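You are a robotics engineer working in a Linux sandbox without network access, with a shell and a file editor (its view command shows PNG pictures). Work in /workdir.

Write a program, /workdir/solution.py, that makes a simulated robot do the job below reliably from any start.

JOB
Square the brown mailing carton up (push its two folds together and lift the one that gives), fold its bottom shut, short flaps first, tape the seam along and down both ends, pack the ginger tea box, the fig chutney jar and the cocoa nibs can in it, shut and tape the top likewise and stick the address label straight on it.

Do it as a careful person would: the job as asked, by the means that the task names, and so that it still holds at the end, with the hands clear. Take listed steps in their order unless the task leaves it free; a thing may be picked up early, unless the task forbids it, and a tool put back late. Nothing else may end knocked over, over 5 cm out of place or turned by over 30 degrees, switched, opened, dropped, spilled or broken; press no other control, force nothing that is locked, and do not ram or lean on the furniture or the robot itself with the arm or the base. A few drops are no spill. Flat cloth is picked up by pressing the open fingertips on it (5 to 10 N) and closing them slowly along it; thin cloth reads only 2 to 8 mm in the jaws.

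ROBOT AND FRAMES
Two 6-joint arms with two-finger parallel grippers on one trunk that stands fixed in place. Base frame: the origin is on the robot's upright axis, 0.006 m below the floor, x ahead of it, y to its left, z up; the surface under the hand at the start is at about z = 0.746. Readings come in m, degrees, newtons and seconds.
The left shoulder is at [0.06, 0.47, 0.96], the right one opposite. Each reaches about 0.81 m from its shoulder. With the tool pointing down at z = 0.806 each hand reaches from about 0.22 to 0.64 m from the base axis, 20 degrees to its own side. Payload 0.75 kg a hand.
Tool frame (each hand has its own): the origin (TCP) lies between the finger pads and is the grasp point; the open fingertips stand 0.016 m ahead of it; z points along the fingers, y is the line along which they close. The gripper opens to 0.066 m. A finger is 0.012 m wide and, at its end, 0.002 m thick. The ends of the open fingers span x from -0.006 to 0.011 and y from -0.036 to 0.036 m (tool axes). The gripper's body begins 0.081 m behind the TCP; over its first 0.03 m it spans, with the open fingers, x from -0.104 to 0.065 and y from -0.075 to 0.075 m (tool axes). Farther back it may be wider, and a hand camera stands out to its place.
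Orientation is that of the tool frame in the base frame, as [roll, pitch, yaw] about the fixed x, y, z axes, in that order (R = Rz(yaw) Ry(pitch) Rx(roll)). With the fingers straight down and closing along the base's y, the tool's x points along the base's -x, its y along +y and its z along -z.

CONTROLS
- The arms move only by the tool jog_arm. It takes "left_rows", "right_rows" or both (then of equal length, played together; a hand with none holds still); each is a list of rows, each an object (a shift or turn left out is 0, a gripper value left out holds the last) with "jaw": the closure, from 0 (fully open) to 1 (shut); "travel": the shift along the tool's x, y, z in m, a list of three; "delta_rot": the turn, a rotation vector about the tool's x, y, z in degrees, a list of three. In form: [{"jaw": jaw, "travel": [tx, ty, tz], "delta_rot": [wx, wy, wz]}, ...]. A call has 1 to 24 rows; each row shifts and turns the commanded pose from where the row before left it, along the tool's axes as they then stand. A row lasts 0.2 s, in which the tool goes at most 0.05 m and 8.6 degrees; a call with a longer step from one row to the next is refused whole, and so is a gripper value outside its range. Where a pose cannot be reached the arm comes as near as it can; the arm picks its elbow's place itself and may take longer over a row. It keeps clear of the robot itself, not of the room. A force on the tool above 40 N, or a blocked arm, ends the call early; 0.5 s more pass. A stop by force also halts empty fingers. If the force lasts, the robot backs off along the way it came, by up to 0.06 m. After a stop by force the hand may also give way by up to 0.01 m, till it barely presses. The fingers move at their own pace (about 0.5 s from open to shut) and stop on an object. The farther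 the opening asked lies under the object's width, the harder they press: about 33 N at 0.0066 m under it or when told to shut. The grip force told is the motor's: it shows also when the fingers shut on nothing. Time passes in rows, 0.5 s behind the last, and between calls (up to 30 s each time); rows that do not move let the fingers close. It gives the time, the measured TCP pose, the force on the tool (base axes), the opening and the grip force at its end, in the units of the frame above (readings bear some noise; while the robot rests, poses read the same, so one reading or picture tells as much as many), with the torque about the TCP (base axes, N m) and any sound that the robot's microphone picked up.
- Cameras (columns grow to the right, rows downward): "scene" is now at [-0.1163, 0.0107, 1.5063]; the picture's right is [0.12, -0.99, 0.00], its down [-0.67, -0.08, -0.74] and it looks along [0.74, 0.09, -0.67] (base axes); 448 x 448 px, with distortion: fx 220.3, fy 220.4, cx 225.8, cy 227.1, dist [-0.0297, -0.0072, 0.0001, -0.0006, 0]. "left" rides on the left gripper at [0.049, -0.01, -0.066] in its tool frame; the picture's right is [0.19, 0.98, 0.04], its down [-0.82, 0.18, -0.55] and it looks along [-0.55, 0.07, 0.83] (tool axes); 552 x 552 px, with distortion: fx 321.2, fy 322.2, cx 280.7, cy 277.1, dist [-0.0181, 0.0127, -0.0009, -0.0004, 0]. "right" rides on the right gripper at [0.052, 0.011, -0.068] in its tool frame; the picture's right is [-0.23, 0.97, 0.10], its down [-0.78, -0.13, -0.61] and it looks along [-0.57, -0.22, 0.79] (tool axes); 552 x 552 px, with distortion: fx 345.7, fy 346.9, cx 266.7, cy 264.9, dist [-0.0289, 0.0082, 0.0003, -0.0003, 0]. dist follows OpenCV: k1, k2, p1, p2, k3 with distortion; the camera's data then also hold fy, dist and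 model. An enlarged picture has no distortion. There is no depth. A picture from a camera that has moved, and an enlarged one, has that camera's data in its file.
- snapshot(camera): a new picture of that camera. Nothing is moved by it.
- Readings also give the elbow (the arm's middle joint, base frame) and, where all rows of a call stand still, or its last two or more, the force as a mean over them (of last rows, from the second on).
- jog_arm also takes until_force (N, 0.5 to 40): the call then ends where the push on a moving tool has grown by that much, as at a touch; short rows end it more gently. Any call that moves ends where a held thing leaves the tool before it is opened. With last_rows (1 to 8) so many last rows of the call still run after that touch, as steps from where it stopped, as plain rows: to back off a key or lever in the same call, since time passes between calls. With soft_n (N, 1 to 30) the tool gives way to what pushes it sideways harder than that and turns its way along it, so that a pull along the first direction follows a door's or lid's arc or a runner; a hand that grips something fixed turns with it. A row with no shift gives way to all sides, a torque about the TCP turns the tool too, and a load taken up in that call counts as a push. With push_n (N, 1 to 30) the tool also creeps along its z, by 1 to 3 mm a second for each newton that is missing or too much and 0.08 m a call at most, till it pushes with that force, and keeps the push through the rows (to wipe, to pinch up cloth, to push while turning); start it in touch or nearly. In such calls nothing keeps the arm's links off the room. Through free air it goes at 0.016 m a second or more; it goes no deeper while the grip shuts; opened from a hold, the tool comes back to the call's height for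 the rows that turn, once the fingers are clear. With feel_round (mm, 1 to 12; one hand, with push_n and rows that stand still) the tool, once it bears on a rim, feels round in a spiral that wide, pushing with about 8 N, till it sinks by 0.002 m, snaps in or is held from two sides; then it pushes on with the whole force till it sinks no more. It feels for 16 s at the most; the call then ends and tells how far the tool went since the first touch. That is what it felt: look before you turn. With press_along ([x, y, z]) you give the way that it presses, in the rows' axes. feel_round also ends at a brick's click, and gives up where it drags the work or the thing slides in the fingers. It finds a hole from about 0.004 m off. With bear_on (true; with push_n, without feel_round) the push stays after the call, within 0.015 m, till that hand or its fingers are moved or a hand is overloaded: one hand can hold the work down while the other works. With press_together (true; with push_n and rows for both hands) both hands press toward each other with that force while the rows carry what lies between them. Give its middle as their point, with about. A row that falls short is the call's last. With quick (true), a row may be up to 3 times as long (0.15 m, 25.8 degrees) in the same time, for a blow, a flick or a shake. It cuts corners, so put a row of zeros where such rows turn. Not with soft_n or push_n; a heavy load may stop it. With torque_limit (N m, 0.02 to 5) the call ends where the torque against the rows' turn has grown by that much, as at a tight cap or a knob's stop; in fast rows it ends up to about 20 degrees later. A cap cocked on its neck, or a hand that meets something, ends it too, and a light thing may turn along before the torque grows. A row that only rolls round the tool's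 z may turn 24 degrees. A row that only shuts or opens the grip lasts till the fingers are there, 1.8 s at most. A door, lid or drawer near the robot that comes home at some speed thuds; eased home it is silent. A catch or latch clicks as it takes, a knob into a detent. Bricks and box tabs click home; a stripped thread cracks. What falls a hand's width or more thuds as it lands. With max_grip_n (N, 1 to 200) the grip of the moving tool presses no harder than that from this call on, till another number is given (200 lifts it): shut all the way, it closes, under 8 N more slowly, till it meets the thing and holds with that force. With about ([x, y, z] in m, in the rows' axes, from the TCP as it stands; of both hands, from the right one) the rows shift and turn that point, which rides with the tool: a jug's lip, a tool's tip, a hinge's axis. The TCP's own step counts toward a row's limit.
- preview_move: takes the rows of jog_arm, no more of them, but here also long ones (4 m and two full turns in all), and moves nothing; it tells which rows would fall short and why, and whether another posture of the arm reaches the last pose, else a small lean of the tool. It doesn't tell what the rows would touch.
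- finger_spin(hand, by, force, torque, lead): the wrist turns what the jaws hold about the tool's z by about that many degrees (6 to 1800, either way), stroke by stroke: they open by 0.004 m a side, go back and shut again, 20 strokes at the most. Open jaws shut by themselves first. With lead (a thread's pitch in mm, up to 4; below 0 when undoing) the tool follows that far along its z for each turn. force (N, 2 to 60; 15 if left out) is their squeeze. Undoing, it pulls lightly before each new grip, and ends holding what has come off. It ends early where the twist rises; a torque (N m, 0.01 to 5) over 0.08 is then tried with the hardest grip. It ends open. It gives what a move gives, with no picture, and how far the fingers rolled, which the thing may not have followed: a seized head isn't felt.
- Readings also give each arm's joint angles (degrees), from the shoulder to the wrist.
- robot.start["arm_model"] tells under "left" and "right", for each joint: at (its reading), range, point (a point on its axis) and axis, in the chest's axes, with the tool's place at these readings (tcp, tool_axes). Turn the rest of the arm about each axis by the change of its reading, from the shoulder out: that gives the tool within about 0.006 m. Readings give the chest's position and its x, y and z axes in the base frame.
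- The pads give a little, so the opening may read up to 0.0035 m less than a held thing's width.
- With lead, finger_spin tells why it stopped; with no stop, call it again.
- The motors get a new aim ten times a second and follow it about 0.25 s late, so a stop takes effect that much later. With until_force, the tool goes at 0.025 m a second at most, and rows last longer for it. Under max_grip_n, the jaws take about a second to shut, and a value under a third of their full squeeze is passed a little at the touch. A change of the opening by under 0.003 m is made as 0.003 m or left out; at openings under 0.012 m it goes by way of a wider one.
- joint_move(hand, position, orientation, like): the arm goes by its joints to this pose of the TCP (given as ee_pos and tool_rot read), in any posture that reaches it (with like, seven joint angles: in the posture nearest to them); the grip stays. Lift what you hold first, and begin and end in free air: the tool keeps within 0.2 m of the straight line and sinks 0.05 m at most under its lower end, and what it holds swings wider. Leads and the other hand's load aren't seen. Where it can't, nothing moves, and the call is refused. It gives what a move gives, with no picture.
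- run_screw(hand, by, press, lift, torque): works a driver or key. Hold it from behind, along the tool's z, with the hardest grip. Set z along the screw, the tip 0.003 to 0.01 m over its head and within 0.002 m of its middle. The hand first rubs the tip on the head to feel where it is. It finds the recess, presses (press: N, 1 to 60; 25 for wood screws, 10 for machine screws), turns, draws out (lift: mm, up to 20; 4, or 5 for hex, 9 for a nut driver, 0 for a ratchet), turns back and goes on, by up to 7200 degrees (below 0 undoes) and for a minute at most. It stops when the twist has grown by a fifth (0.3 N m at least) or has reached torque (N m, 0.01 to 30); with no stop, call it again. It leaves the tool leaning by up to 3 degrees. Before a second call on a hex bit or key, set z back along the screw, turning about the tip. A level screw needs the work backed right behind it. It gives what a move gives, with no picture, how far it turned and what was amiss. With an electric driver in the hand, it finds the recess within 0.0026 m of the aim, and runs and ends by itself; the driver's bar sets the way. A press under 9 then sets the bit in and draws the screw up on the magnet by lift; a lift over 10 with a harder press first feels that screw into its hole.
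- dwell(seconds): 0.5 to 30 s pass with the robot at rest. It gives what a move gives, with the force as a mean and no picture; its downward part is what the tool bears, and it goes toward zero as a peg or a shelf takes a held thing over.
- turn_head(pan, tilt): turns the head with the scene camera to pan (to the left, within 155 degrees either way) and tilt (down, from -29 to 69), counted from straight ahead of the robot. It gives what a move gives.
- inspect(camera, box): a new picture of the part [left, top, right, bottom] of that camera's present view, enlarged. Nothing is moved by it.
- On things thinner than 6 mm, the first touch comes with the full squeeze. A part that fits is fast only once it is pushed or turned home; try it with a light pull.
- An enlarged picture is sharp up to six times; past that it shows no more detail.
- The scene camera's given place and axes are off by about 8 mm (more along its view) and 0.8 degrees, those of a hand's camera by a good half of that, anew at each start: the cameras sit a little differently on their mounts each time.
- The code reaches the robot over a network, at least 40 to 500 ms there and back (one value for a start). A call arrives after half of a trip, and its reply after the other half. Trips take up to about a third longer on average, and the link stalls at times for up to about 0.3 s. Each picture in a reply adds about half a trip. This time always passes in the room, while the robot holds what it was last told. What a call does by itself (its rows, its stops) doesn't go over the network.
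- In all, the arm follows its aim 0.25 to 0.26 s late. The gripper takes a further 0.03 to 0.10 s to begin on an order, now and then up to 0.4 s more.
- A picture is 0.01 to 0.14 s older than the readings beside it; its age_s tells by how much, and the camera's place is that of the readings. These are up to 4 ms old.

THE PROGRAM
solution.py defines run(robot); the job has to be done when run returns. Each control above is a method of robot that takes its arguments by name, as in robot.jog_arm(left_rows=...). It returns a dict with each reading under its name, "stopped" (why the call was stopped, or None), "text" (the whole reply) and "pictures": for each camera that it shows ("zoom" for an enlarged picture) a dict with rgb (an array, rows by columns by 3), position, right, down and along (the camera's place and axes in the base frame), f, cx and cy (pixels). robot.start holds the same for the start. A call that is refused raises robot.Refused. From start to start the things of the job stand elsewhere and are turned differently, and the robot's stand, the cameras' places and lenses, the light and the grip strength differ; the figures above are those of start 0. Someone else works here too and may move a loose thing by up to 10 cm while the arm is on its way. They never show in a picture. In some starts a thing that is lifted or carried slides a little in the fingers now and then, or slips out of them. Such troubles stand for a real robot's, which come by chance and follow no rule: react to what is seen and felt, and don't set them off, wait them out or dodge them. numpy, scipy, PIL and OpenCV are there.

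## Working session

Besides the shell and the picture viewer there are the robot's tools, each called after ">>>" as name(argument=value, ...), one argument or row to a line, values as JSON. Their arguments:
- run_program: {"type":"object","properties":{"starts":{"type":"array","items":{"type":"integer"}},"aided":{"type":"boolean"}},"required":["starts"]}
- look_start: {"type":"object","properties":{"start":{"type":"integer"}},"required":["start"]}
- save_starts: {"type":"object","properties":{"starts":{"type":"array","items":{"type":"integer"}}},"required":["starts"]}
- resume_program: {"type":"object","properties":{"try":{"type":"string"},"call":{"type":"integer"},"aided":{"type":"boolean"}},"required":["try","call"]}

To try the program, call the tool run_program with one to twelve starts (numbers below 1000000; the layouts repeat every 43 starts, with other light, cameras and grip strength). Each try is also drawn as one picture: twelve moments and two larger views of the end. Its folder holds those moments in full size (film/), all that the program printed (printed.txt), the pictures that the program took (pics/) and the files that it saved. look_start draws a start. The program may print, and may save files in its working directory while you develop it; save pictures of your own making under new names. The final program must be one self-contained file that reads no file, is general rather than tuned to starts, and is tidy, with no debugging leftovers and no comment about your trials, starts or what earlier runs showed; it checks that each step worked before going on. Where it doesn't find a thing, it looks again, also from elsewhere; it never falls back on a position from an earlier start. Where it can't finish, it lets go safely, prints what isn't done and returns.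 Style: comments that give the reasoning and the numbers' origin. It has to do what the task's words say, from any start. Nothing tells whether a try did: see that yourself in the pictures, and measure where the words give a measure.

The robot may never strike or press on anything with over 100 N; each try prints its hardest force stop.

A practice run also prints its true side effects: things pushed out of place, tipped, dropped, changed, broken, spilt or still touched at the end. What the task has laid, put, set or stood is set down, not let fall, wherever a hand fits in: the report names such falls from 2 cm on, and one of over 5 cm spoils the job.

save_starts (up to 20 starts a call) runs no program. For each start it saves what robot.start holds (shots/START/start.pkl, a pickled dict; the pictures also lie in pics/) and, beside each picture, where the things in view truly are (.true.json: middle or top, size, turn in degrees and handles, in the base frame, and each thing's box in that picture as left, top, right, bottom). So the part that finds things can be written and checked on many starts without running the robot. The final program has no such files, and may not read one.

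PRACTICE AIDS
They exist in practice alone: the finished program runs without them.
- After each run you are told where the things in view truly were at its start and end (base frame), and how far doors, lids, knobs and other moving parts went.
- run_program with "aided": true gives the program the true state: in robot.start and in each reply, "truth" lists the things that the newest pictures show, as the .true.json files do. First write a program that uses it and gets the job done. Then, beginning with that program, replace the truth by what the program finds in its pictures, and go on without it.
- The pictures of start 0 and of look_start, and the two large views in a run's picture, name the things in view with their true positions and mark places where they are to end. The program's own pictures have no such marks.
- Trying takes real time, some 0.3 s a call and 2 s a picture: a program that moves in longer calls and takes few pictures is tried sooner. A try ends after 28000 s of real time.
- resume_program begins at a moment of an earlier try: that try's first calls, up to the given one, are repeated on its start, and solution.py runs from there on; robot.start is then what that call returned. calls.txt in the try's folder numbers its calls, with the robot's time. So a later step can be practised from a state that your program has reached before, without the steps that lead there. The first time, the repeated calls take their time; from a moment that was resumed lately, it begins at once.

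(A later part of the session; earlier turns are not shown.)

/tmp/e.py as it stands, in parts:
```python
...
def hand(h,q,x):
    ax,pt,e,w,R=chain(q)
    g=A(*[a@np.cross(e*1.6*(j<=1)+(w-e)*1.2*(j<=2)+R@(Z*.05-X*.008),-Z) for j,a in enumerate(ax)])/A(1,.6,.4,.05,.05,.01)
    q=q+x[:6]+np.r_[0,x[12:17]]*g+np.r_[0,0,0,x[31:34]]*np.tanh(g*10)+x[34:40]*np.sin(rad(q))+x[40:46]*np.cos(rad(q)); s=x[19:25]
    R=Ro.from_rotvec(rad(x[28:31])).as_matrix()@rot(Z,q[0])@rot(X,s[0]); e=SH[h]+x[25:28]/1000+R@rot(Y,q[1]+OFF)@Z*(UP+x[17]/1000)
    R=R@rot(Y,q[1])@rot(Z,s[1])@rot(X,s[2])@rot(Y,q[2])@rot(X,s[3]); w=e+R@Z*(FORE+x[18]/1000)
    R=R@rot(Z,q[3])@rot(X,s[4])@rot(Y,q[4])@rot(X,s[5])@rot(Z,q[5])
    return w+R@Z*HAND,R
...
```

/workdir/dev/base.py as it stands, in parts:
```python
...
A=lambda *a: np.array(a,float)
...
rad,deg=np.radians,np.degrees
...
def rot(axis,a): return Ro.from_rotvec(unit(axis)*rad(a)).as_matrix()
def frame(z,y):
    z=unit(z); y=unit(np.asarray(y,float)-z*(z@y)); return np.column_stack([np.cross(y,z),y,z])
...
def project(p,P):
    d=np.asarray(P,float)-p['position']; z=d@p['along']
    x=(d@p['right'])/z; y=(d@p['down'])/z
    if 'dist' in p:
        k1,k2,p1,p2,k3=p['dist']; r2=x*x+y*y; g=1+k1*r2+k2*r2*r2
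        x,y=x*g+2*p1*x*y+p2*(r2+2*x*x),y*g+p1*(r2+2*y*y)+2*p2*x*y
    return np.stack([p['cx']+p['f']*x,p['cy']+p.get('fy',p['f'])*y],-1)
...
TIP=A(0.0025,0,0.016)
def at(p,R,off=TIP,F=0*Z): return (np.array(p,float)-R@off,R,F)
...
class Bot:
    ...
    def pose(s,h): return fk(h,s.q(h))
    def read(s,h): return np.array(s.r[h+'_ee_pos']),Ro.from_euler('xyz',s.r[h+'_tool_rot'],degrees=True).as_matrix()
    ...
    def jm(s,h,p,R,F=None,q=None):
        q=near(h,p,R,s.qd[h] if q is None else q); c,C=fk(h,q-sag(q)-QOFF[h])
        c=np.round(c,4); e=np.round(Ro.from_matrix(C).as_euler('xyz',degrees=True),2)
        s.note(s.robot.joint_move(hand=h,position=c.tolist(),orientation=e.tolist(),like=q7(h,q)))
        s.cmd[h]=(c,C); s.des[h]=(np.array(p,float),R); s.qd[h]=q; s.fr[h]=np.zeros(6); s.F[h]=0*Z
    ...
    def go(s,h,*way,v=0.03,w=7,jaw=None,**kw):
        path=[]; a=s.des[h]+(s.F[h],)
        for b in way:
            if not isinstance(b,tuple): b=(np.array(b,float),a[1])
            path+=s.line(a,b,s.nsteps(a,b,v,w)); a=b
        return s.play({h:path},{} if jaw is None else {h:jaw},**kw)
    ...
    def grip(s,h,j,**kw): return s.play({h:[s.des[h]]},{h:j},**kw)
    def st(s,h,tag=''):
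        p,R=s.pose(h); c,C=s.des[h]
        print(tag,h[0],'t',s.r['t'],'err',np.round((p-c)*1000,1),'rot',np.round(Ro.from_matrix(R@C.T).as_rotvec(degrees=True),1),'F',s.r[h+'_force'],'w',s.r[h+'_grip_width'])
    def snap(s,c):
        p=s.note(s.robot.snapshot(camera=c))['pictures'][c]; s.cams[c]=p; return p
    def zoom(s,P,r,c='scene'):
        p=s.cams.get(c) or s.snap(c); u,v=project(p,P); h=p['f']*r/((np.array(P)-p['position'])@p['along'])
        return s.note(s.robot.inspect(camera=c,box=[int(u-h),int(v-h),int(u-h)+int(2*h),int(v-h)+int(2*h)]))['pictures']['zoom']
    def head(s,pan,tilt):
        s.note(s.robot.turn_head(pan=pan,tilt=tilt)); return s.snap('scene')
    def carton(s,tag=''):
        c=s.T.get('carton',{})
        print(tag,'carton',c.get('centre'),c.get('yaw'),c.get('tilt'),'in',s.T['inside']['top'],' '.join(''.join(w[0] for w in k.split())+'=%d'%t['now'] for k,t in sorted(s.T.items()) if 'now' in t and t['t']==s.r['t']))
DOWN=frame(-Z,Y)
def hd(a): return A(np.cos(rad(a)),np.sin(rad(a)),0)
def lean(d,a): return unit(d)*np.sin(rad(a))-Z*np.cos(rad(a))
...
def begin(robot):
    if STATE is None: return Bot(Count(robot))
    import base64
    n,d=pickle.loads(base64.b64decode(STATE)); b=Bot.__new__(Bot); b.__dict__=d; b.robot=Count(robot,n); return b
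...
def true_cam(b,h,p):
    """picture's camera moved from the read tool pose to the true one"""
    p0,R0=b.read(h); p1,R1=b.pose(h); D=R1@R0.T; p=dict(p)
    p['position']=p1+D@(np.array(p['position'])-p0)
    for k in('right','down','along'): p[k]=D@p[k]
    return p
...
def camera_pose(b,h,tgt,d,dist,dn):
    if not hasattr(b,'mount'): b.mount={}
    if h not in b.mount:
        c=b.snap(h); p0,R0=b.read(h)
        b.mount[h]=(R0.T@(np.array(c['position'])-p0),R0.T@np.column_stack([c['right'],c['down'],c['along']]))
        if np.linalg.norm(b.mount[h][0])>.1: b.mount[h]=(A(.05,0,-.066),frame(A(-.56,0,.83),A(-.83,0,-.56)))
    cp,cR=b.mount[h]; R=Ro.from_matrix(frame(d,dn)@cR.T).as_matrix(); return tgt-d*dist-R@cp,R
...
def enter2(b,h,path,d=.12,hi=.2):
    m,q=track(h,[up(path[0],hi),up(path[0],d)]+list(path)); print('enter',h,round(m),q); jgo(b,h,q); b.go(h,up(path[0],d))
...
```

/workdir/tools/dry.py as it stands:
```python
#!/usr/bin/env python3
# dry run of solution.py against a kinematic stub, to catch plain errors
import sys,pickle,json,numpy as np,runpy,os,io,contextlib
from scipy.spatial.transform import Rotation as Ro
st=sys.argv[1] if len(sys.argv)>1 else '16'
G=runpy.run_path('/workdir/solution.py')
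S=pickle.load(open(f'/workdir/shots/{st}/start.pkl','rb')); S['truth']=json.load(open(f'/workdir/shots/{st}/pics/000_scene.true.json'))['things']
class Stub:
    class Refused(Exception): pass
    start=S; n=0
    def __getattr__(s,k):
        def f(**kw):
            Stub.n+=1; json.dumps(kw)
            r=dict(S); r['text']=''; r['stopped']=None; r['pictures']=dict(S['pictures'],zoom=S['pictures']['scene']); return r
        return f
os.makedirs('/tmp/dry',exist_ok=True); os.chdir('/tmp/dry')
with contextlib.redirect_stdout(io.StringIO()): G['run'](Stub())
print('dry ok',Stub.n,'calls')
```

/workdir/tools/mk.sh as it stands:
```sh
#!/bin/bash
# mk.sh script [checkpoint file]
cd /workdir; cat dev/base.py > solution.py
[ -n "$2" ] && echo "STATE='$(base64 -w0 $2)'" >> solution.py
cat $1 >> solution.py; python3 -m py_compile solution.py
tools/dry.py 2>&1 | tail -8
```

```bash
cd /workdir && python3 tools/plans.py; cat dev/e5.py; cat /tmp/c.py /tmp/e.py | head -120
```

```text
def run(robot):
    b=Bot(robot); c=b.T['carton']; zt=c['foot_top_z'][0]; rng=np.random.default_rng(1); D=[]
    park={'left':A(.3,.55,1.05),'right':A(.25,-.75,1.08)}
    for h in SH: b.jm(h,park[h],DOWN)
    b.head(-15,52)
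    for P in [A(.42,.15,zt),A(.42,-.2,zt),A(.45,-.5,zt),A(.68,-.2,.85)]:
        D.append(('scene',b.zoom(P,.2),None,None))
    for h in SH:
        for i in range(20):
            while 1:
                P=A(rng.uniform(.3,.6),rng.uniform(-.25,.25)-(h=='right')*.3,zt)
                d=lean(hd(rng.uniform(-120,120)),rng.uniform(0,60))
                R=frame(d,hd(rng.uniform(0,360)))@rot(Y,33)
                p=P-d*rng.uniform(.2,.3)
                S=ik(h,p,R)
                if S and p[0]<.48 and p[0]>.22 and p[2]>zt+.16 and (p-R@Z*.2)[2]>zt+.2 and (p-R@Z*.2)[0]<.52 and np.all(S[0]>LO+12) and np.all(S[0]<HI-12) and S[0][2]>30 and abs(S[0][4])>15:
                    try: b.jm(h,p,R,q=S[rng.integers(len(S))]); break
                    except robot.Refused as e: print('ref')
            b.note(robot.dwell(seconds=.5))
            pic=b.snap(h); D.append((h,pic,b.q(h),b.pose(h)))
            if i%5==0:
                for d in (A(.02,.02,.02),-A(.02,.02,.02)):
                    try: b.go(h,p+d,p,p,p)
                    except RuntimeError: b.sync(h); continue
                    pic=b.snap(h); D.append((h,pic,b.q(h),b.pose(h)))
        b.jm(h,park[h],DOWN,q=np.zeros(6))
    pickle.dump(D,open('cal.pkl','wb'))
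__name__='x'
exec(open('/workdir/dev/calib_off.py').read())
run=sys.argv[1]; zt,C,yaw={'009_start16':(.737,A(.44,-.133,0),-101),'009_start5':(.7385,A(.368,-.337,0),-85)}[run]
D=pickle.load(open(f'runs/{run}/cal.pkl','rb'))
u=hd(yaw); v=np.cross(Z,u)
def hit(p,d,z): return p['position']+d*((z-p['position'][2])/d[:,2])[:,None]
def match(ta,oka,tb,okb,S,n=24,step=20):
    out=[]
    for i in range(S+n,NX-S-n,step):
        for j in range(S+n,NY-S-n,step):
            if oka[i-n:i+n,j-n:j+n].mean()<.9 or okb[i-n:i+n,j-n:j+n].mean()<.8: continue
            r=cv2.matchTemplate(tb[i-n-S:i+n+S,j-n-S:j+n+S],ta[i-n:i+n,j-n:j+n],cv2.TM_CCOEFF_NORMED)
            _,m,_,(x,y)=cv2.minMaxLoc(r)
            if m<.5 or min(x,y)==0 or max(x,y)==2*S: continue
            g=A(r[y+1,x]-r[y-1,x],r[y,x+1]-r[y,x-1])/2; xy=(r[y+1,x+1]+r[y-1,x-1]-r[y+1,x-1]-r[y-1,x+1])/4
            H=-np.array([[r[y+1,x]+r[y-1,x]-2*m,xy],[xy,r[y,x+1]+r[y,x-1]-2*m]])
            if np.linalg.eigvalsh(H)[0]<.004: continue
            o=np.linalg.solve(H,g)
            out.append([i-.5,j-.5,i-.5+y-S+o[0],j-.5+x-S+o[1]])
    return np.array(out).reshape(-1,4)
P=[d[1] for d in D]; N=len(D); idx=[0 if d[0]=='scene' else i-3 for i,d in enumerate(D)]
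x=np.zeros((N-3,6))
W=lambda m: np.column_stack([X0-RES*m[:,0],Y0-RES*m[:,1],np.full(len(m),zt)])
G=grid(zt); a=(G-C)@u; bb=(G-C)@v; cm=(a>-.13)&(a<.28)&(abs(bb)<.145)
for it,S in enumerate([40,8,4]):
    Q=[moved(p,x[k]) for p,k in zip(P,idx)]
    T=[]
    for p in Q:
        im,ok=ortho(p,zt); T.append(tex(im,ok&~cm if it else ok))
    M=[]
    for i in range(4,N):
        js=[0,1,2]+([j for j in sorted(range(4,N),key=lambda j:-(T[i][1][::8,::8]*T[j][1][::8,::8]).sum()) if j!=i][:(3 if it<2 else 6)] if it else [])
        for j in js:
            m=match(*T[i],*T[j],S,step=28)
            if len(m)<4: continue
            R=lambda k: Ro.from_rotvec(x[idx[k],3:]).as_matrix()
            M.append((i,j,(W(m[:,:2])-Q[i]['position'])@R(i),(W(m[:,2:])-Q[j]['position'])@R(j)))
    I=np.concatenate([[m[0]]*len(m[2]) for m in M]); J=np.concatenate([[m[1]]*len(m[2]) for m in M])
    da=np.vstack([m[2] for m in M]); db=np.vstack([m[3] for m in M]); pos=np.array([p['position'] for p in P]); ix=np.array(idx)
    def H(x,I,d):
        o=pos[I]+x[ix[I],:3]; d=Ro.from_rotvec(x[ix[I],3:]).apply(d); return (o+d*((zt-o[:,2])/d[:,2])[:,None])[:,:2]*1000
    import scipy.sparse as sp
    for sc in ([20,10,5,3,2,2,1.5,1.5] if it==0 else [3,2,1,1,.7,.5,.5,.5]):
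        r=H(x,I,da)-H(x,J,db); w=1/np.sqrt(1+(r**2).sum(1)/sc**2)**2/sc
        Jm=0
        for K,d,s in((I,da,1),(J,db,-1)):
            for k in range(6):
                e=x.copy(); e[:,k]+=1e-5; g=s*(H(e,K,d)-H(x,K,d))/1e-5*w[:,None]
                Jm=Jm+sp.csr_matrix((g.ravel(),(np.arange(g.size),np.repeat(ix[K]*6+k,2))),shape=(g.size,x.size))
        pr=np.tile(1/A(.008,.008,.008,.04,.04,.04)**2,len(x))
        AA=(Jm.T@Jm).toarray()+np.diag(pr)
        x-=np.linalg.solve(AA,Jm.T@(r*w[:,None]).ravel()+pr*x.ravel()).reshape(-1,6)
    e=np.linalg.norm(r,axis=1); print(it,len(r),np.percentile(e,[25,50,75,90]))
pickle.dump((I,J,da,db),open(f"/tmp/{run}_m.pkl","wb"))
cnt=[int((((I==i)|(J==i))&(e<1)).sum()) for i in range(N)]
pickle.dump([(d[0],{k:v for k,v in d[1].items() if k!='rgb'},d[2],d[3],x[idx[i]],cnt[i]) for i,d in enumerate(D)],open(f'/tmp/{run}.pkl','wb'))

exec(open('/workdir/dev/base.py').read())
np.set_printoptions(precision=1)
# per hand: off6, cam6, flex2(3), len2, skew6, base6, lash3
def hand(h,q,x):
    ax,pt,e,w,R=chain(q)
    g=A(*[a@np.cross(e*1.6*(j<=1)+(w-e)*1.2*(j<=2)+R@(Z*.05-X*.008),-Z) for j,a in enumerate(ax)])/A(1,.6,.4,.05,.05,.01)
    q=q+x[:6]+np.r_[0,x[12:17]]*g+np.r_[0,0,0,x[31:34]]*np.tanh(g*10)+x[34:40]*np.sin(rad(q))+x[40:46]*np.cos(rad(q)); s=x[19:25]
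    R=Ro.from_rotvec(rad(x[28:31])).as_matrix()@rot(Z,q[0])@rot(X,s[0]); e=SH[h]+x[25:28]/1000+R@rot(Y,q[1]+OFF)@Z*(UP+x[17]/1000)
    R=R@rot(Y,q[1])@rot(Z,s[1])@rot(X,s[2])@rot(Y,q[2])@rot(X,s[3]); w=e+R@Z*(FORE+x[18]/1000)
    R=R@rot(Z,q[3])@rot(X,s[4])@rot(Y,q[4])@rot(X,s[5])@rot(Z,q[5])
    return w+R@Z*HAND,R
n=46
def cams(D,x,use):
    O=np.zeros((len(D),3)); M=np.zeros((len(D),3,3))
    for i in use:
        h,p,q,pose=D[i][:4]
        if h=='scene': O[i]=p['position']+x[1:4]/1000; M[i]=Ro.from_rotvec(rad(x[4:7])).as_matrix()
        else:
            y=x[7:7+n] if h=='left' else x[7+n:]; t,R=hand(h,q,y)
            O[i]=t+R@(pose[1].T@(p['position']-pose[0])+y[6:9]/1000); M[i]=R@Ro.from_rotvec(rad(y[9:12])).as_matrix()@pose[1].T
    return O,M
def res(D,x,m,use):
    O,M=cams(D,x,use); z=.74+x[0]/1000
    def H(I,d):
        d=np.einsum('nij,nj->ni',M[I],d); return (O[I]+d*((z-O[I,2])/d[:,2])[:,None])[:,:2]*1000
    return H(m[0],m[2])-H(m[1],m[3])
def fit(D,m,use,sig):
    k=np.isin(m[0],use)&np.isin(m[1],use); m=[a[k][::max(1,k.sum()//3000)] for a in m]
    sg=np.r_[10,8,8,8,.6,.6,.6,sig,sig]; x=np.zeros(len(sg)); fr=np.nonzero(sg)[0]
    for sc in [20,8,3,1.5,1,1]:
        r=res(D,x,m,use); w=1/(1+(r**2).sum(1)/sc**2)/sc*np.sqrt(len(use)*25/len(r))
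        Jm=np.array([((res(D,x+1e-2*np.eye(len(x))[k],m,use)-r)/1e-2*w[:,None]).ravel() for k in fr]).T
        x[fr]-=np.linalg.solve(Jm.T@Jm+np.diag(1/sg[fr]**2),Jm.T@(r*w[:,None]).ravel()+x[fr]/sg[fr]**2)
    return x
import sys
run=sys.argv[1]
D=pickle.load(open(f'/tmp/{run}.pkl','rb')); m=pickle.load(open(f'/tmp/{run}_m.pkl','rb'))
D=[d if d[0]=='scene' else (d[0],d[1],near(d[0],*d[3],d[2]),d[3]) for d in D]
base=np.zeros(n); base[:12]=[.5,.7,.7,2.5,1,2,4,4,4,.4,.4,.4]
for name,sl,v in [('base',slice(0,0),0),('flex',slice(12,17),.5),('len',slice(17,19),3),('skew',slice(19,25),.5),('mount',slice(25,31),[3,3,3,.5,.5,.5]),('lash',slice(31,34),.5),('sin',slice(34,46),.5)]:
    s=base.copy(); s[sl]=v; al=list(range(len(D))); x=fit(D,m,al,s)
    print(run,name,'%.2f'%np.median(np.linalg.norm(res(D,x,m,al),axis=1)),x[:7],*([x[7:19],x[7+n:19+n]] if name in('base','flex') else []),x[7:7+n][sl],x[7+n:][sl])
```

View /tmp/m.png

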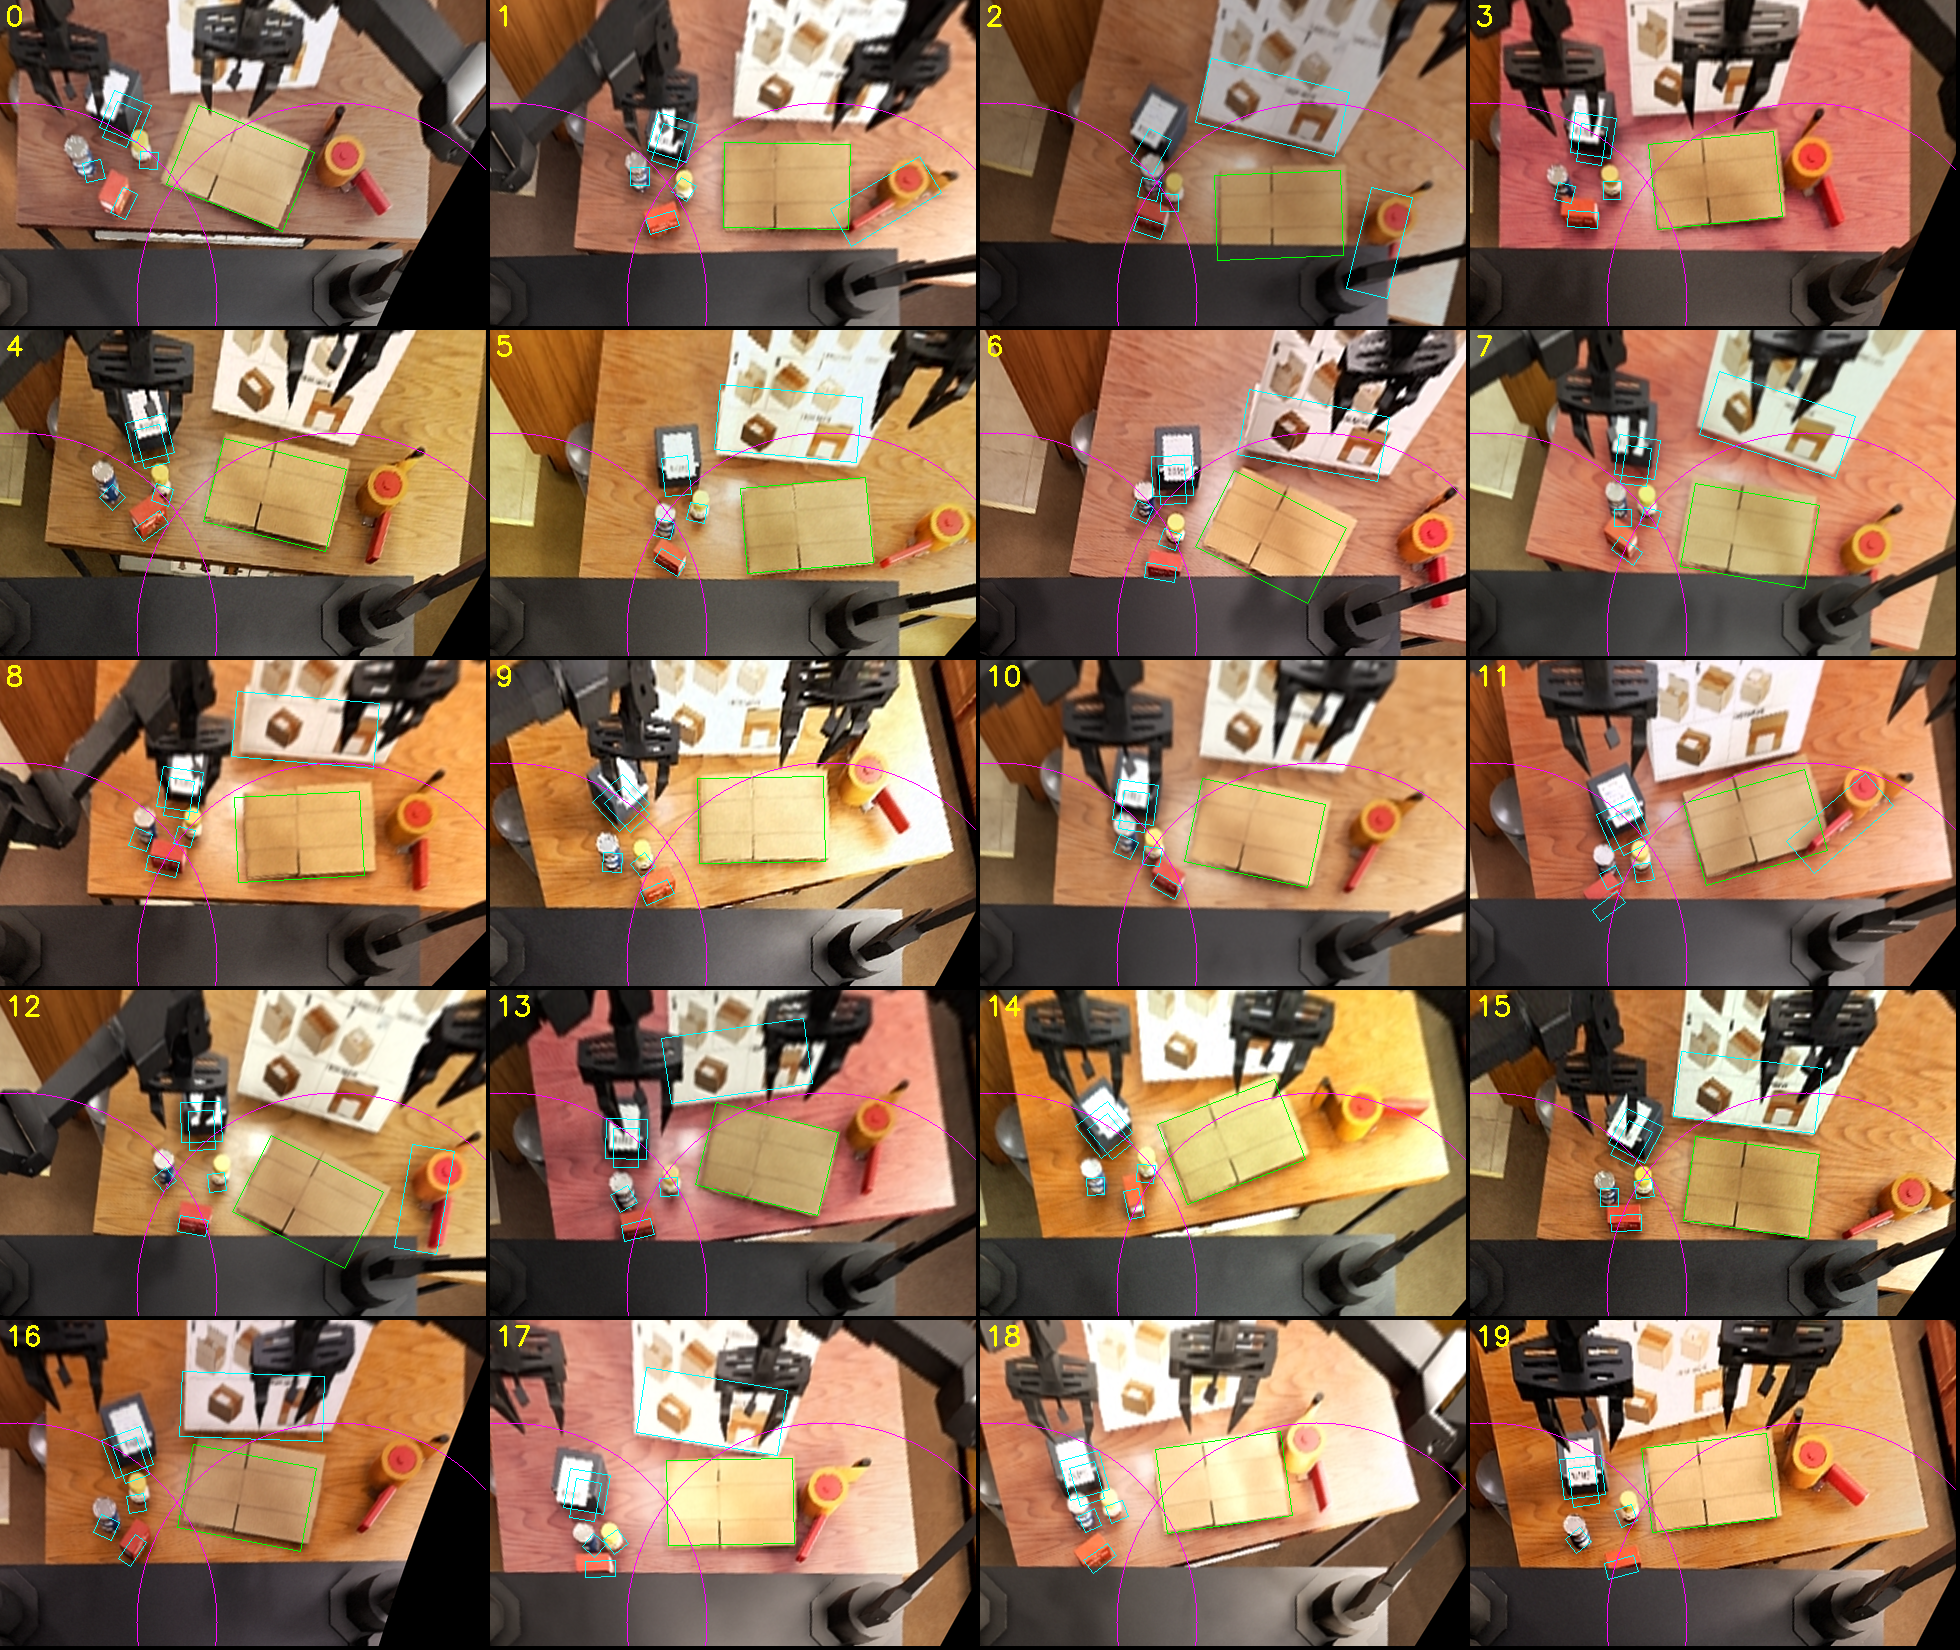

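```bash
cd /workdir && cat > dev/e26.py <<'EOF'
def run(robot):
    b=begin(robot); c=b.T['carton']; zt=b.zt=.737
    u=hd(c['yaw']); v=np.cross(Z,u); C=A(*c['centre'][:2],zt)
    b.head(-15,52)
    P=A(.40,.06,1.05); out=[]
    p,R=camera_pose(b,'right',P-X*.07,Y,.33,Z); b.jm('right',p,R)
    for R,j in((frame(X,Z),0),(frame(X,Z),1),(frame(X,Y),0)):
        b.jm('left',P,R); b.grip('left',j); pic=b.snap('right'); z=b.zoom(P-X*.07,.14,'right'); out.append((true_cam(b,'right',z),b.pose('left')))
    pickle.dump(out,open('hand.pkl','wb'))
    def probe(h,*way):
        rows=[]; p0,R0=b.cmd[h]
        for p,R in way:
            rows.append({'travel':(R0.T@(p-p0)).tolist(),'delta_rot':Ro.from_matrix(R0.T@R).as_rotvec(degrees=True).tolist()}); p0,R0=p,R
        print('probe',h,way[-1][0],b.robot.preview_move(**{h+'_rows':rows})['text'][:260].replace('\n',' | '))
    b.jm('left',A(.35,.2,1.0),DOWN); b.jm('right',A(.35,-.1,1.0),DOWN)
    probe('left',(A(.10,.1,1.0),DOWN),(A(.10,.1,.80),DOWN))
    probe('left',(A(.30,.1,.79),DOWN),(A(.10,.1,.79),DOWN))
    probe('left',(A(.35,.47,.79),DOWN),(A(.15,.47,.79),DOWN))
    probe('left',(A(.35,.47,.95),DOWN),(A(.12,.47,.95),DOWN))
    probe('left',(A(.35,.0,1.0),DOWN))
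    probe('right',(A(.3,-.66,.9),DOWN),(A(.3,-.66,.76),DOWN),(A(.1,-.66,.76),DOWN))
    R=frame(lean(hd(-50),30),hd(40)); probe('left',(A(.26,.26,.9),R),(A(.26,.26,.76),R))
    b.jm('left',A(.3,.5,1.05),DOWN)
    def look(tag): b.zoom(C+u*.05,.3); b.carton(tag); b.st('right')
    R=frame(-Z,-u); G=C+u*.075+Z*.012
    enter2(b,'right',[at(G,R)],.02,.1); b.go('right',at(G,R,TIP,-6*Z),v=.005)
    b.go('right',at(G-X*.04,R,TIP,-6*Z-3*X),v=.005); look('drag')
    b.go('right',at(G-X*.04-Y*.03,rot(Z,15)@R,TIP,-6*Z-3*Y),v=.005,w=2); look('drag+turn')
    b.go('right',at(G-X*.04-Y*.03,R,TIP,-6*Z),v=.005,w=2); look('turn')
    b.go('right',at(G-X*.04+Y*.02,R,TIP,-6*Z+3*Y),v=.01,w=2); look('drag')
EOF
tools/mk.sh dev/e26.py
```

```text
dry ok 37 calls
```

>>> run_program(
  starts=[16],
  aided=true,
)

```text
start 16: the program ran to its end; ended at 42 s after 37 calls; force stops 0; side effects: parcel back is still touched; picture: runs/048_start16/film.png
truly, at the start (base frame, m): brown mailing carton middle [0.44, -0.133, 0.739], turned -101.0 degrees; ginger tea box middle [0.271, 0.129, 0.766], turned -34.0 degrees; brown mailing carton inside top [0.396, -0.124, 0.815], turned -101.0 degrees; fig chutney jar middle [0.41, 0.119, 0.77], turned -80.0 degrees; cocoa nibs can middle [0.339, 0.207, 0.77], turned -114.0 degrees; address label middle [0.537, 0.135, 0.812], turned -70.0 degrees; brown mailing carton front bottom flap middle [0.352, -0.116, 0.739], turned to 0.0 degrees (shut 90.0, open 0.0); brown mailing carton back bottom flap middle [0.324, -0.263, 0.748], turned to 0.0 degrees (shut 90.0, open 0.0); brown mailing carton back wall middle [0.412, -0.28, 0.748], turned to 178.0 degrees (shut 90.0, open 0.0); brown mailing carton left bottom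 flap middle [0.363, -0.082, 0.745], turned to 0.0 degrees (shut 90.0, open 0.0); brown mailing carton left wall middle [0.446, -0.098, 0.745], turned to 2.0 degrees (shut 90.0, open 0.0); brown mailing carton front top flap middle [0.527, -0.149, 0.739], turned to 0.0 degrees (shut 90.0, open 0.0); brown mailing carton back top flap middle [0.499, -0.296, 0.748], turned to 0.0 degrees (shut 90.0, open 0.0); brown mailing carton left top flap middle [0.53, -0.114, 0.745], turned to 0.0 degrees (shut 90.0, open 0.0); label feeder middle [0.561, 0.144, 0.774], turned -70.0 degrees; carton leaflet middle [0.695, -0.222, 0.87], turned -92.0 degrees
truly, at the end (base frame, m): brown mailing carton middle [0.413, -0.114, 0.739], turned -105.0 degrees; ginger tea box middle [0.271, 0.129, 0.766], turned -34.0 degrees; brown mailing carton inside top [0.37, -0.102, 0.815], turned -105.0 degrees; fig chutney jar middle [0.41, 0.119, 0.77], turned -80.0 degrees; cocoa nibs can middle [0.339, 0.207, 0.77], turned -114.0 degrees; address label middle [0.537, 0.135, 0.812], turned -70.0 degrees; brown mailing carton back wall middle [0.374, -0.259, 0.748], turned to 178.0 degrees (shut 90.0, open 0.0); brown mailing carton left wall middle [0.422, -0.08, 0.745], turned to 2.0 degrees (shut 90.0, open 0.0); brown mailing carton back bottom flap middle [0.289, -0.236, 0.748], turned to 0.0 degrees (shut 90.0, open 0.0); brown mailing carton front bottom flap middle [0.327, -0.091, 0.739], turned to 0.0 degrees (shut 90.0, open 0.0); brown mailing carton back top flap middle [0.46, -0.282, 0.748], turned to 0.0 degrees (shut 90.0, open 0.0); brown mailing carton front top flap middle [0.499, -0.137, 0.739], turned to 0.0 degrees (shut 90.0, open 0.0); brown mailing carton left bottom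 flap middle [0.34, -0.058, 0.745], turned to 0.0 degrees (shut 90.0, open 0.0); brown mailing carton right bottom flap middle [0.283, -0.271, 0.741], turned to -0.0 degrees (shut 90.0, open 0.0); brown mailing carton left top flap middle [0.504, -0.102, 0.745], turned to 0.0 degrees (shut 90.0, open 0.0); carton leaflet middle [0.695, -0.222, 0.87], turned -92.0 degrees
truly, parts that move: brown mailing carton front bottom flap turns from 90 (shut) to 0 (open) degrees: 0 at the start, 0 to 0 on the way, 0 at the end; brown mailing carton back bottom flap turns from 90 (shut) to 0 (open) degrees: 0 at the start, 0 to 0 on the way, 0 at the end; brown mailing carton back wall turns from 90 (shut) to 0 (open) degrees: 178 at the start, 178 to 178 on the way, 178 at the end; brown mailing carton left bottom flap turns from 90 (shut) to 0 (open) degrees: 0 at the start, 0 to 0 on the way, 0 at the end; brown mailing carton left wall turns from 90 (shut) to 0 (open) degrees: 2 at the start, 2 to 2 on the way, 2 at the end; brown mailing carton front top flap turns from 90 (shut) to 0 (open) degrees: 0 at the start, 0 to 0 on the way, 0 at the end; brown mailing carton back top flap turns from 90 (shut) to 0 (open) degrees: 0 at the start, 0 to 0 on the way, 0 at the end; brown mailing carton left top flap turns from 90 (shut) to 0 (open) degrees: 0 at the start, 0 to 0 on the way, 0 at the end
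probe left [0.1 0.1 0.8] left hand would fall short: row 2 (row 2: the arm would meet the robot's body; short by 0.055 m and 0.0 degrees; no clear posture reaches the last pose from here)
probe left [0.1  0.1  0.79] left hand would fall short: row 2 (row 2: the arm would meet the robot's body; short by 0.106 m and 0.0 degrees; no clear posture reaches the last pose from here)
probe left [0.15 0.47 0.79] left hand would fall short: row 2 (row 2: the arm would meet the robot's body; short by 0.082 m and 0.0 degrees; no clear posture reaches the last pose from here)
probe left [0.12 0.47 0.95] left hand would fall short: row 2 (row 2: the arm would meet the robot's body; short by 0.012 m and 0.0 degrees; no clear posture reaches the last pose from here)
probe left [0.35 0.   1.  ] every row is in reach
probe right [ 0.1  -0.66  0.76] right hand would fall short: row 3 (row 3: the arm would meet the robot's body; short by 0.104 m and 0.0 degrees; no clear posture reaches the last pose from here; it does with the tool turned by [11.0, 11.0, 0.0] degrees about the base axes)
probe left [0.26 0.26 0.76] left hand would fall short: row 2 (row 2: the arm can't take that pose from this posture; short by 0.078 m and 0.0 degrees; no clear posture reaches the last pose from here; it does with the tool turned by [-8.0, 10.0, -7.0] degrees about the base axes)
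enter right 33 [35.5316 26.2167 91.1592  0.     62.6241 46.5316]
jgo right [-0.  -0.2  0.1  0.2 -0.1 -0.3]
drag carton [0.403, -0.13, 0.739] -100.0 0 in [0.359, -0.123, 0.815] bbf=0 btf=0 bw=178 fbf=0 ftf=0 lbf=0 ltf=0 lw=2 rbf=0
 r t 33.6 err [ 0.4 -0.3  1.1] rot [-0.1  0.2 -0.8] F [11.4, 5.4, 0.9] w 0.0659
drag+turn carton [0.393, -0.158, 0.739] -98.0 0 in [0.349, -0.152, 0.815] bbf=0 btf=0 bw=178 fbf=0 ftf=0 lbf=0 ltf=0 lw=2 rbf=0
 r t 36.3 err [ 0.3 -0.9  0.8] rot [-0.1  0.4 -0.2] F [9.3, 9.4, 1.1] w 0.0659
turn carton [0.401, -0.159, 0.739] -100.0 0 in [0.357, -0.152, 0.815] bbf=0 btf=0 bw=178 fbf=0 ftf=0 lbf=0 ltf=0 lw=2 rbf=0
 r t 39.0 err [-0.8 -1.1  0.8] rot [ 0.1 -0.1 -0.1] F [5.2, 4.5, -0.8] w 0.0659
drag carton [0.413, -0.114, 0.739] -105.0 0 in [0.37, -0.102, 0.815] bbf=0 btf=0 bw=178 fbf=0 ftf=0 lbf=0 ltf=0 lw=2 rbf=0
 r t 41.1 err [1.  0.6 0.6] rot [ 0.  -0.2  0.1] F [-8.8, -12.8, 11.2] w 0.0659
```

```bash
cd /workdir && cat > /tmp/h.py <<'EOF'
exec(open('/workdir/dev/base.py').read())
import glob
out=pickle.load(open(sorted(glob.glob('runs/*/hand.pkl'))[-1],'rb')); W=[]
for k,(pic,(p,R)) in enumerate(out):
    im=cv2.resize((255*(pic['rgb'][...,::-1]/255.)**.55).astype(np.uint8),(660,660)); s=660/pic['rgb'].shape[0]
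    ax=Y if k<2 else X
    for a in np.arange(-.125,.1,.025):
        for z in np.arange(-.2,.026,.025):
            q=project(pic,p+R@(ax*a+Z*z))*s; cv2.circle(im,(int(q[0]),int(q[1])),2,(0,0,255) if abs(a)<1e-6 or abs(z)<1e-6 else (0,255,0),-1)
    W.append(im)
cv2.imwrite('/tmp/m.png',np.hstack(W))
EOF
python3 /tmp/h.py; R=$(ls -d runs/* | tail -1); grep probe $R/printed.txt | head -3
```

```text
probe left [0.1 0.1 0.8] left hand would fall short: row 2 (row 2: the arm would meet the robot's body; short by 0.055 m and 0.0 degrees; no clear posture reaches the last pose from here)
probe left [0.1  0.1  0.79] left hand would fall short: row 2 (row 2: the arm would meet the robot's body; short by 0.106 m and 0.0 degrees; no clear posture reaches the last pose from here)
probe left [0.15 0.47 0.79] left hand would fall short: row 2 (row 2: the arm would meet the robot's body; short by 0.082 m and 0.0 degrees; no clear posture reaches the last pose from here)
```

View /tmp/m.png

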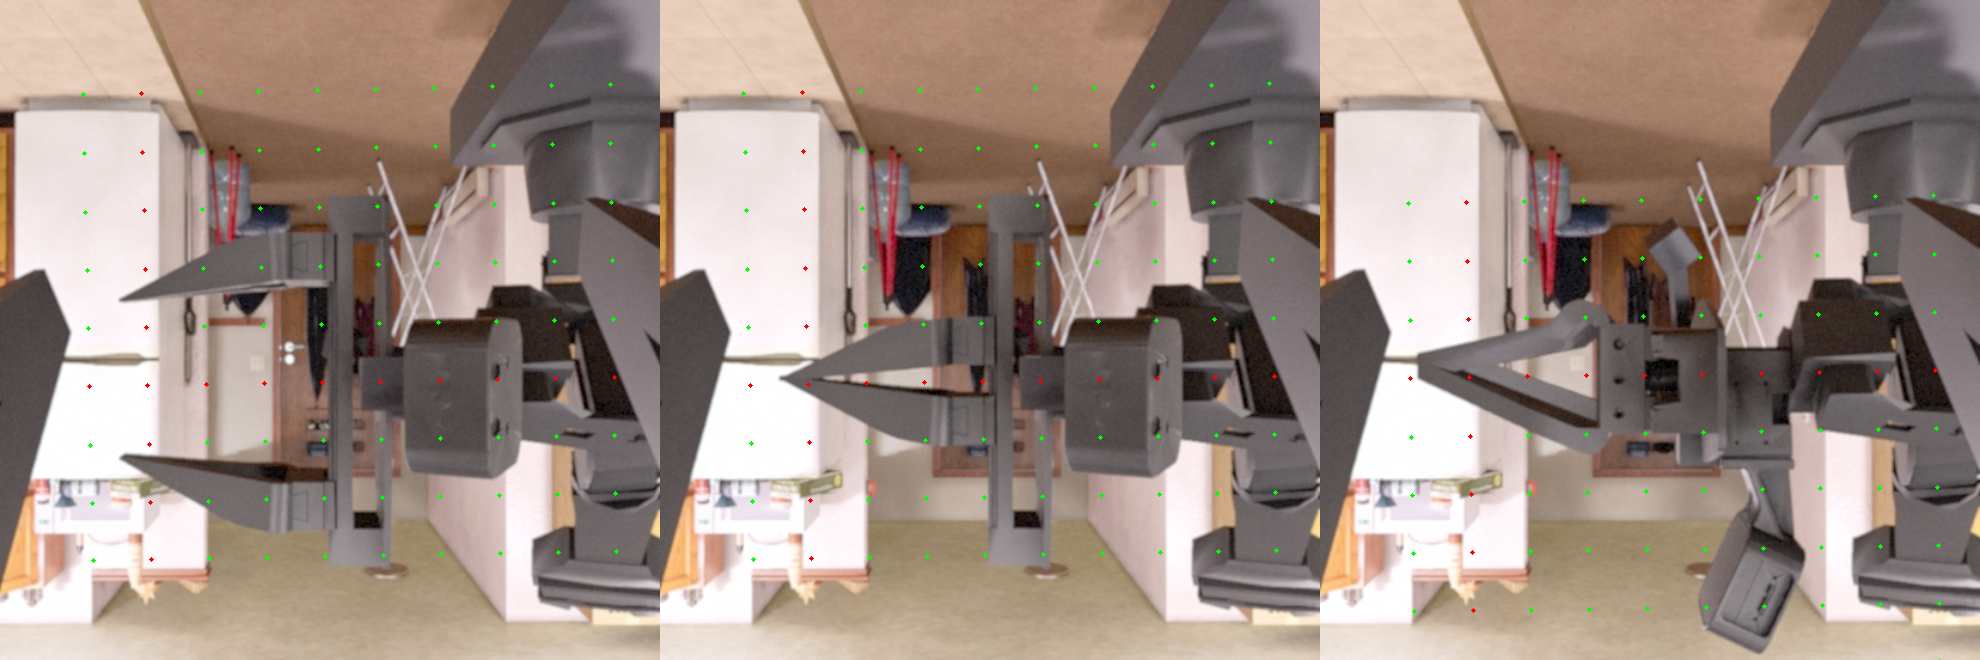

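```bash
mkdir -p /workdir/study && cd /workdir && cat > study/packopt.py <<'EOF'
exec(open('/workdir/dev/base.py').read())
import sys,itertools
def edges(P,E,n=4): return np.array([A(*P[a])+(A(*P[b])-P[a])*t for a,b in E for t in np.linspace(0,1,n)])
def cub(x,y,z): return np.array(list(itertools.product(x,y,z)))
def hand(hw):
    o=[]
    for s in(1,-1): o.append(edges([(-.003,s*(hw+.002),.016),(-.031,s*(hw+.027),-.05),(.009,s*(hw+.002),.016),(.033,s*(hw+.027),-.05),(.003,s*(hw+.002),.016),(.003,s*(hw+.027),-.05)],[(0,1),(2,3),(4,5)],6))
    o+=[cub((-.024,.026),(-.077,.077),(-.073,-.1)),cub((.068,),(-.005,.025),(-.07,-.09)),cub((-.04,.02),(-.025,.025),(-.1,-.12,-.14)),cub((-.03,.035),(-.035,.035),(-.15,-.17,-.19,-.21))]
    for s in(1,-1): o.append(edges([(-.04,s*.024,-.11),(-.1,s*.024,-.095),(-.12,s*.024,-.12)],[(0,1),(1,2)],5))
    return np.vstack(o)
G={'tea':(.0455,.024,.056,.064),'jar':(.027,.027,.064,.068),'can':(.029,.029,.067,.078)}
def outline(g):
    a,b=G[g][:2]
    if g=='tea': return edges([(a,b,0),(-a,b,0),(-a,-b,0),(a,-b,0)],[(0,1),(1,2),(2,3),(3,0)],6)
    return np.array([hd(t)*a for t in range(0,360,20)])
H={g:hand(G[g][1]+.003) for g in G}; O={g:outline(g) for g in G}
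def Rz(a): c,s=np.cos(a),np.sin(a); o=0*a; return np.stack([c,-s,o,s,c,o,o,o,o+1],-1).reshape(-1,3,3)
def Ry(a): c,s=np.cos(a),np.sin(a); o=0*a; return np.stack([c,o,s,o,o+1,o,-s,o,c],-1).reshape(-1,3,3)
def score(x,order):
    x=x.reshape(len(x),3,7); M=[]
    for i,g in enumerate(order):
        u,v,yaw,ln,eu,ev,off=x[:,i].T; W=Rz(rad(yaw)); R=W@Ry(rad(180-ln)); c=np.stack([u,v,0*u+.005],-1)
        p=c+Z*(G[g][2]-.010)+W[:,:,0]*off[:,None]*(g=='tea')
        P=np.concatenate([p[:,None]+H[g]@R.transpose(0,2,1),c[:,None]+O[g]@W.transpose(0,2,1)],1)
        e=np.stack([eu,ev,0*u+1],-1); P=(P[:,None]+e[:,None,None]*np.linspace(0,.18,7)[None,:,None,None]).reshape(len(x),-1,3)
        d=np.minimum(.1104-abs(P[...,0]),.0752-abs(P[...,1])); h=P[...,2]-.18
        M.append(np.where(h<0,d,np.hypot(np.maximum(d,0),h)).min(1))
        for j in range(i):
            q=(P-np.c_[x[:,j,:2],0*u][:,None])@Rz(rad(x[:,j,2])); a,b,_,t=G[order[j]]
            if order[j]=='tea': k=abs(q[...,:2])-(a,b); d=np.linalg.norm(np.maximum(k,0),axis=-1)+np.minimum(k.max(-1),0)
            else: d=np.hypot(q[...,0],q[...,1])-a
            M.append(np.maximum(d,q[...,2]-t-.007).min(1)+.002)
    return np.array(M).T
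rng=np.random.default_rng(int(sys.argv[1]))
lo=np.tile([-.08,-.05,-180,-10,-.3,-.3,-.015],3); hi=np.tile([.08,.05,180,42,.3,.3,.015],3)
for order in [('can','jar','tea'),('tea','can','jar'),('can','tea','jar')]*2:
    x=rng.uniform(lo,hi,(3000,21)); x[:,4::7]=x[:,5::7]=0
    f=lambda x: np.log(np.exp(-score(x,order)/.002).sum(1))
    m=x[np.argmin(np.concatenate([f(x[k:k+300]) for k in range(0,3000,300)]))]; C=np.diag(((hi-lo)*.07)**2)
    for it in range(150):
        x=np.clip(rng.multivariate_normal(m,C,200),lo,hi); el=x[np.argsort(f(x))[:40]]; C=.7*C+.3*(el-m).T@(el-m)/40; m=el.mean(0)
    print(order,np.round(score(m[None],order)*1000,1)); print(np.round(m.reshape(3,7)*[1000,1000,1,1,1,1,1000],2))
EOF
export OMP_NUM_THREADS=1; (python3 study/packopt.py 1 > /tmp/p1 & python3 study/packopt.py 2 > /tmp/p2; wait); cat /tmp/p1 /tmp/p2
```

```text
('can', 'jar', 'tea') [[10.1 -1.8 19.1  3.3 -1.3 15.8]]
[[ 10.87 -35.28 -90.06  25.79   0.2   -0.    -5.66]
 [-77.5    0.   180.    19.39   0.02  -0.    13.59]
 [ 10.87 -17.08 -90.    28.73  -0.    -0.    13.87]]
('tea', 'can', 'jar') [[ 2.6  8.5 11.7  6.6 13.7 -0. ]]
[[  45.61   22.69   48.11   29.05   -0.01   -0.     12.42]
 [ -12.96  -37.81 -114.26   26.81   -0.04    0.03   -0.55]
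 [ -12.96  -37.81 -119.3    28.54    0.      0.      4.83]]
('can', 'tea', 'jar') [[-1.8  0.3  2.4  4.1 15.6  6.8]]
[[ 57.39   0.   180.   -10.    -0.07  -0.    -5.74]
 [ -9.49 -25.88 -44.41  26.13   0.01   0.     2.01]
 [-53.78  38.84 124.9   32.23  -0.    -0.    -4.91]]
('can', 'jar', 'tea') [[-1.6 -0.1 -0.2 -0.  11.3 -1.1]]
[[ -43.12   -7.16 -117.31   17.43    0.04   -0.04   -1.31]
 [  -9.81  -48.66  -79.91   21.95    0.09    0.    -14.24]
 [  60.79  -23.32  -43.98   25.78   -0.27   -0.      4.79]]
('tea', 'can', 'jar') [[ 2.6  6.1  5.6  6.3 10.8  9.2]]
[[  46.05   21.04   52.35   29.05   -0.06   -0.02   14.14]
 [ -24.96  -33.17 -110.84   22.98    0.08    0.01    7.69]
 [ -45.44   30.4   125.5    25.93   -0.02    0.    -13.51]]
('can', 'tea', 'jar') [[ 4.4  0.1  1.4  6.   6.7 13.9]]
[[  48.5    42.2    60.32   32.5    -0.04   -0.06   -6.27]
 [ -12.    -24.61 -128.88   25.84   -0.05    0.05    4.43]
 [ -48.41   30.38  126.4    25.79    0.      0.    -10.  ]]
('can', 'jar', 'tea') [[ 3.9  5.6 10.3  3.3  6.6  0.7]]
[[ -50.36  -42.68 -120.53   33.34    0.02    0.06    6.6 ]
 [  30.15   26.43   75.41   23.13   -0.06    0.05   -9.39]
 [  30.15   26.43   89.99   28.73    0.     -0.      4.52]]
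('tea', 'can', 'jar') [[ 1.8  2.1  4.8  1.7 21.2  1.7]]
[[ 55.44 -23.83 -46.79  29.39  -0.01   0.    10.62]
 [-14.37  15.69 125.61  16.99   0.04   0.06  -0.71]
 [-65.9   36.03 132.78  33.4   -0.    -0.    -3.45]]
('can', 'tea', 'jar') [[ 7.8  2.6 -1.3  6.4  8.8 12. ]]
[[  -4.88  -22.14 -116.03   22.25   -0.05   -0.01    4.47]
 [  -4.88  -22.14  -50.05   29.05    0.     -0.     13.24]
 [  30.72   30.91   54.32   26.21    0.01    0.     12.66]]
('can', 'jar', 'tea') [[10.3  9.3 -0.   0.1  1.4 11.4]]
[[ 20.19 -35.86 -90.07  26.13   0.     0.    -0.78]
 [ 20.19 -35.86 -90.01  27.34   0.     0.    12.28]
 [-41.76  22.53 127.82  25.84  -0.09  -0.     4.07]]
('tea', 'can', 'jar') [[ 2.6  8.5 12.6 -1.8 13.2 19.3]]
[[  5.34 -22.66 -48.17  29.05  -0.06   0.    12.5 ]
 [ 36.42  37.81  65.73  26.81   0.    -0.     9.89]
 [-79.98   0.   180.    19.52  -0.     0.    -1.67]]
('can', 'tea', 'jar') [[-1.8 -0.7  1.8 -0.1 27.8 -1.5]]
[[ -57.39   -0.      0.    -10.      0.09    0.     13.03]
 [   6.21  -27.31 -137.35   27.07   -0.13   -0.     -0.06]
 [  69.13  -30.83  -43.65   30.42    0.      0.    -14.56]]
```

```bash
cd /workdir && python3 - <<'EOF'
s=open('study/packopt.py').read()
s=s[:s.index('rng=')].replace("G={'tea':(.0455,.024,.056,.064),'jar':(.027,.027,.064,.068),'can':(.029,.029,.067,.078)}","G={'tea':(.045,.024,.067,.062),'jar':(.027,.027,.071,.068),'can':(.029,.029,.074,.076)}").replace("np.linspace(0,.18,7)","np.array([0,.02])")
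s+='''
rng=np.random.default_rng(1)
lo=np.tile([-.08,-.05,-200,-10,-1e-3,-1e-3,-.012],3); hi=np.tile([.08,.05,200,42,1e-3,1e-3,.012],3)
order=('tea','can','jar')
for m in ([-.028,.02,90,27,0,0,0, .045,.04,62,30,0,0,0, .045,-.04,-62,30,0,0,0],[0,-.02,-90,27,0,0,0, .055,.04,55,30,0,0,0, -.055,.04,125,30,0,0,0]):
    f=lambda x: np.log(np.exp(-score(x,order)/.002).sum(1))
    m=np.array(m); C=np.diag(((hi-lo)*.02)**2)
    for it in range(150):
        x=np.clip(rng.multivariate_normal(m,C,300),lo,hi); el=x[np.argsort(f(x))[:50]]; C=.8*C+.2*(el-m).T@(el-m)/50; m=el.mean(0)
    print(order,np.round(score(m[None],order)*1000,1)); print(np.round(m.reshape(3,7)*[1000,1000,1,1,1,1,1000],2))
'''
exec(s)
EOF
```

```text
('tea', 'can', 'jar') [[7.2 7.4 6.2 7.4 9.2 8.8]]
[[-26.22  21.38  94.24  25.01  -0.    -0.    11.9 ]
 [ 39.95  22.08  54.62  17.92  -0.    -0.    -3.28]
 [ 29.24 -40.98 -76.47  21.65  -0.    -0.    -3.01]]
('tea', 'can', 'jar') [[ 7.   4.8  6.6  5.1  8.1 11.5]]
[[ -0.2  -23.15 -90.01  22.36  -0.     0.     6.11]
 [ 52.59  33.06  53.35  29.28  -0.    -0.     0.  ]
 [-53.01  33.27 127.43  29.06   0.     0.     0.66]]
```

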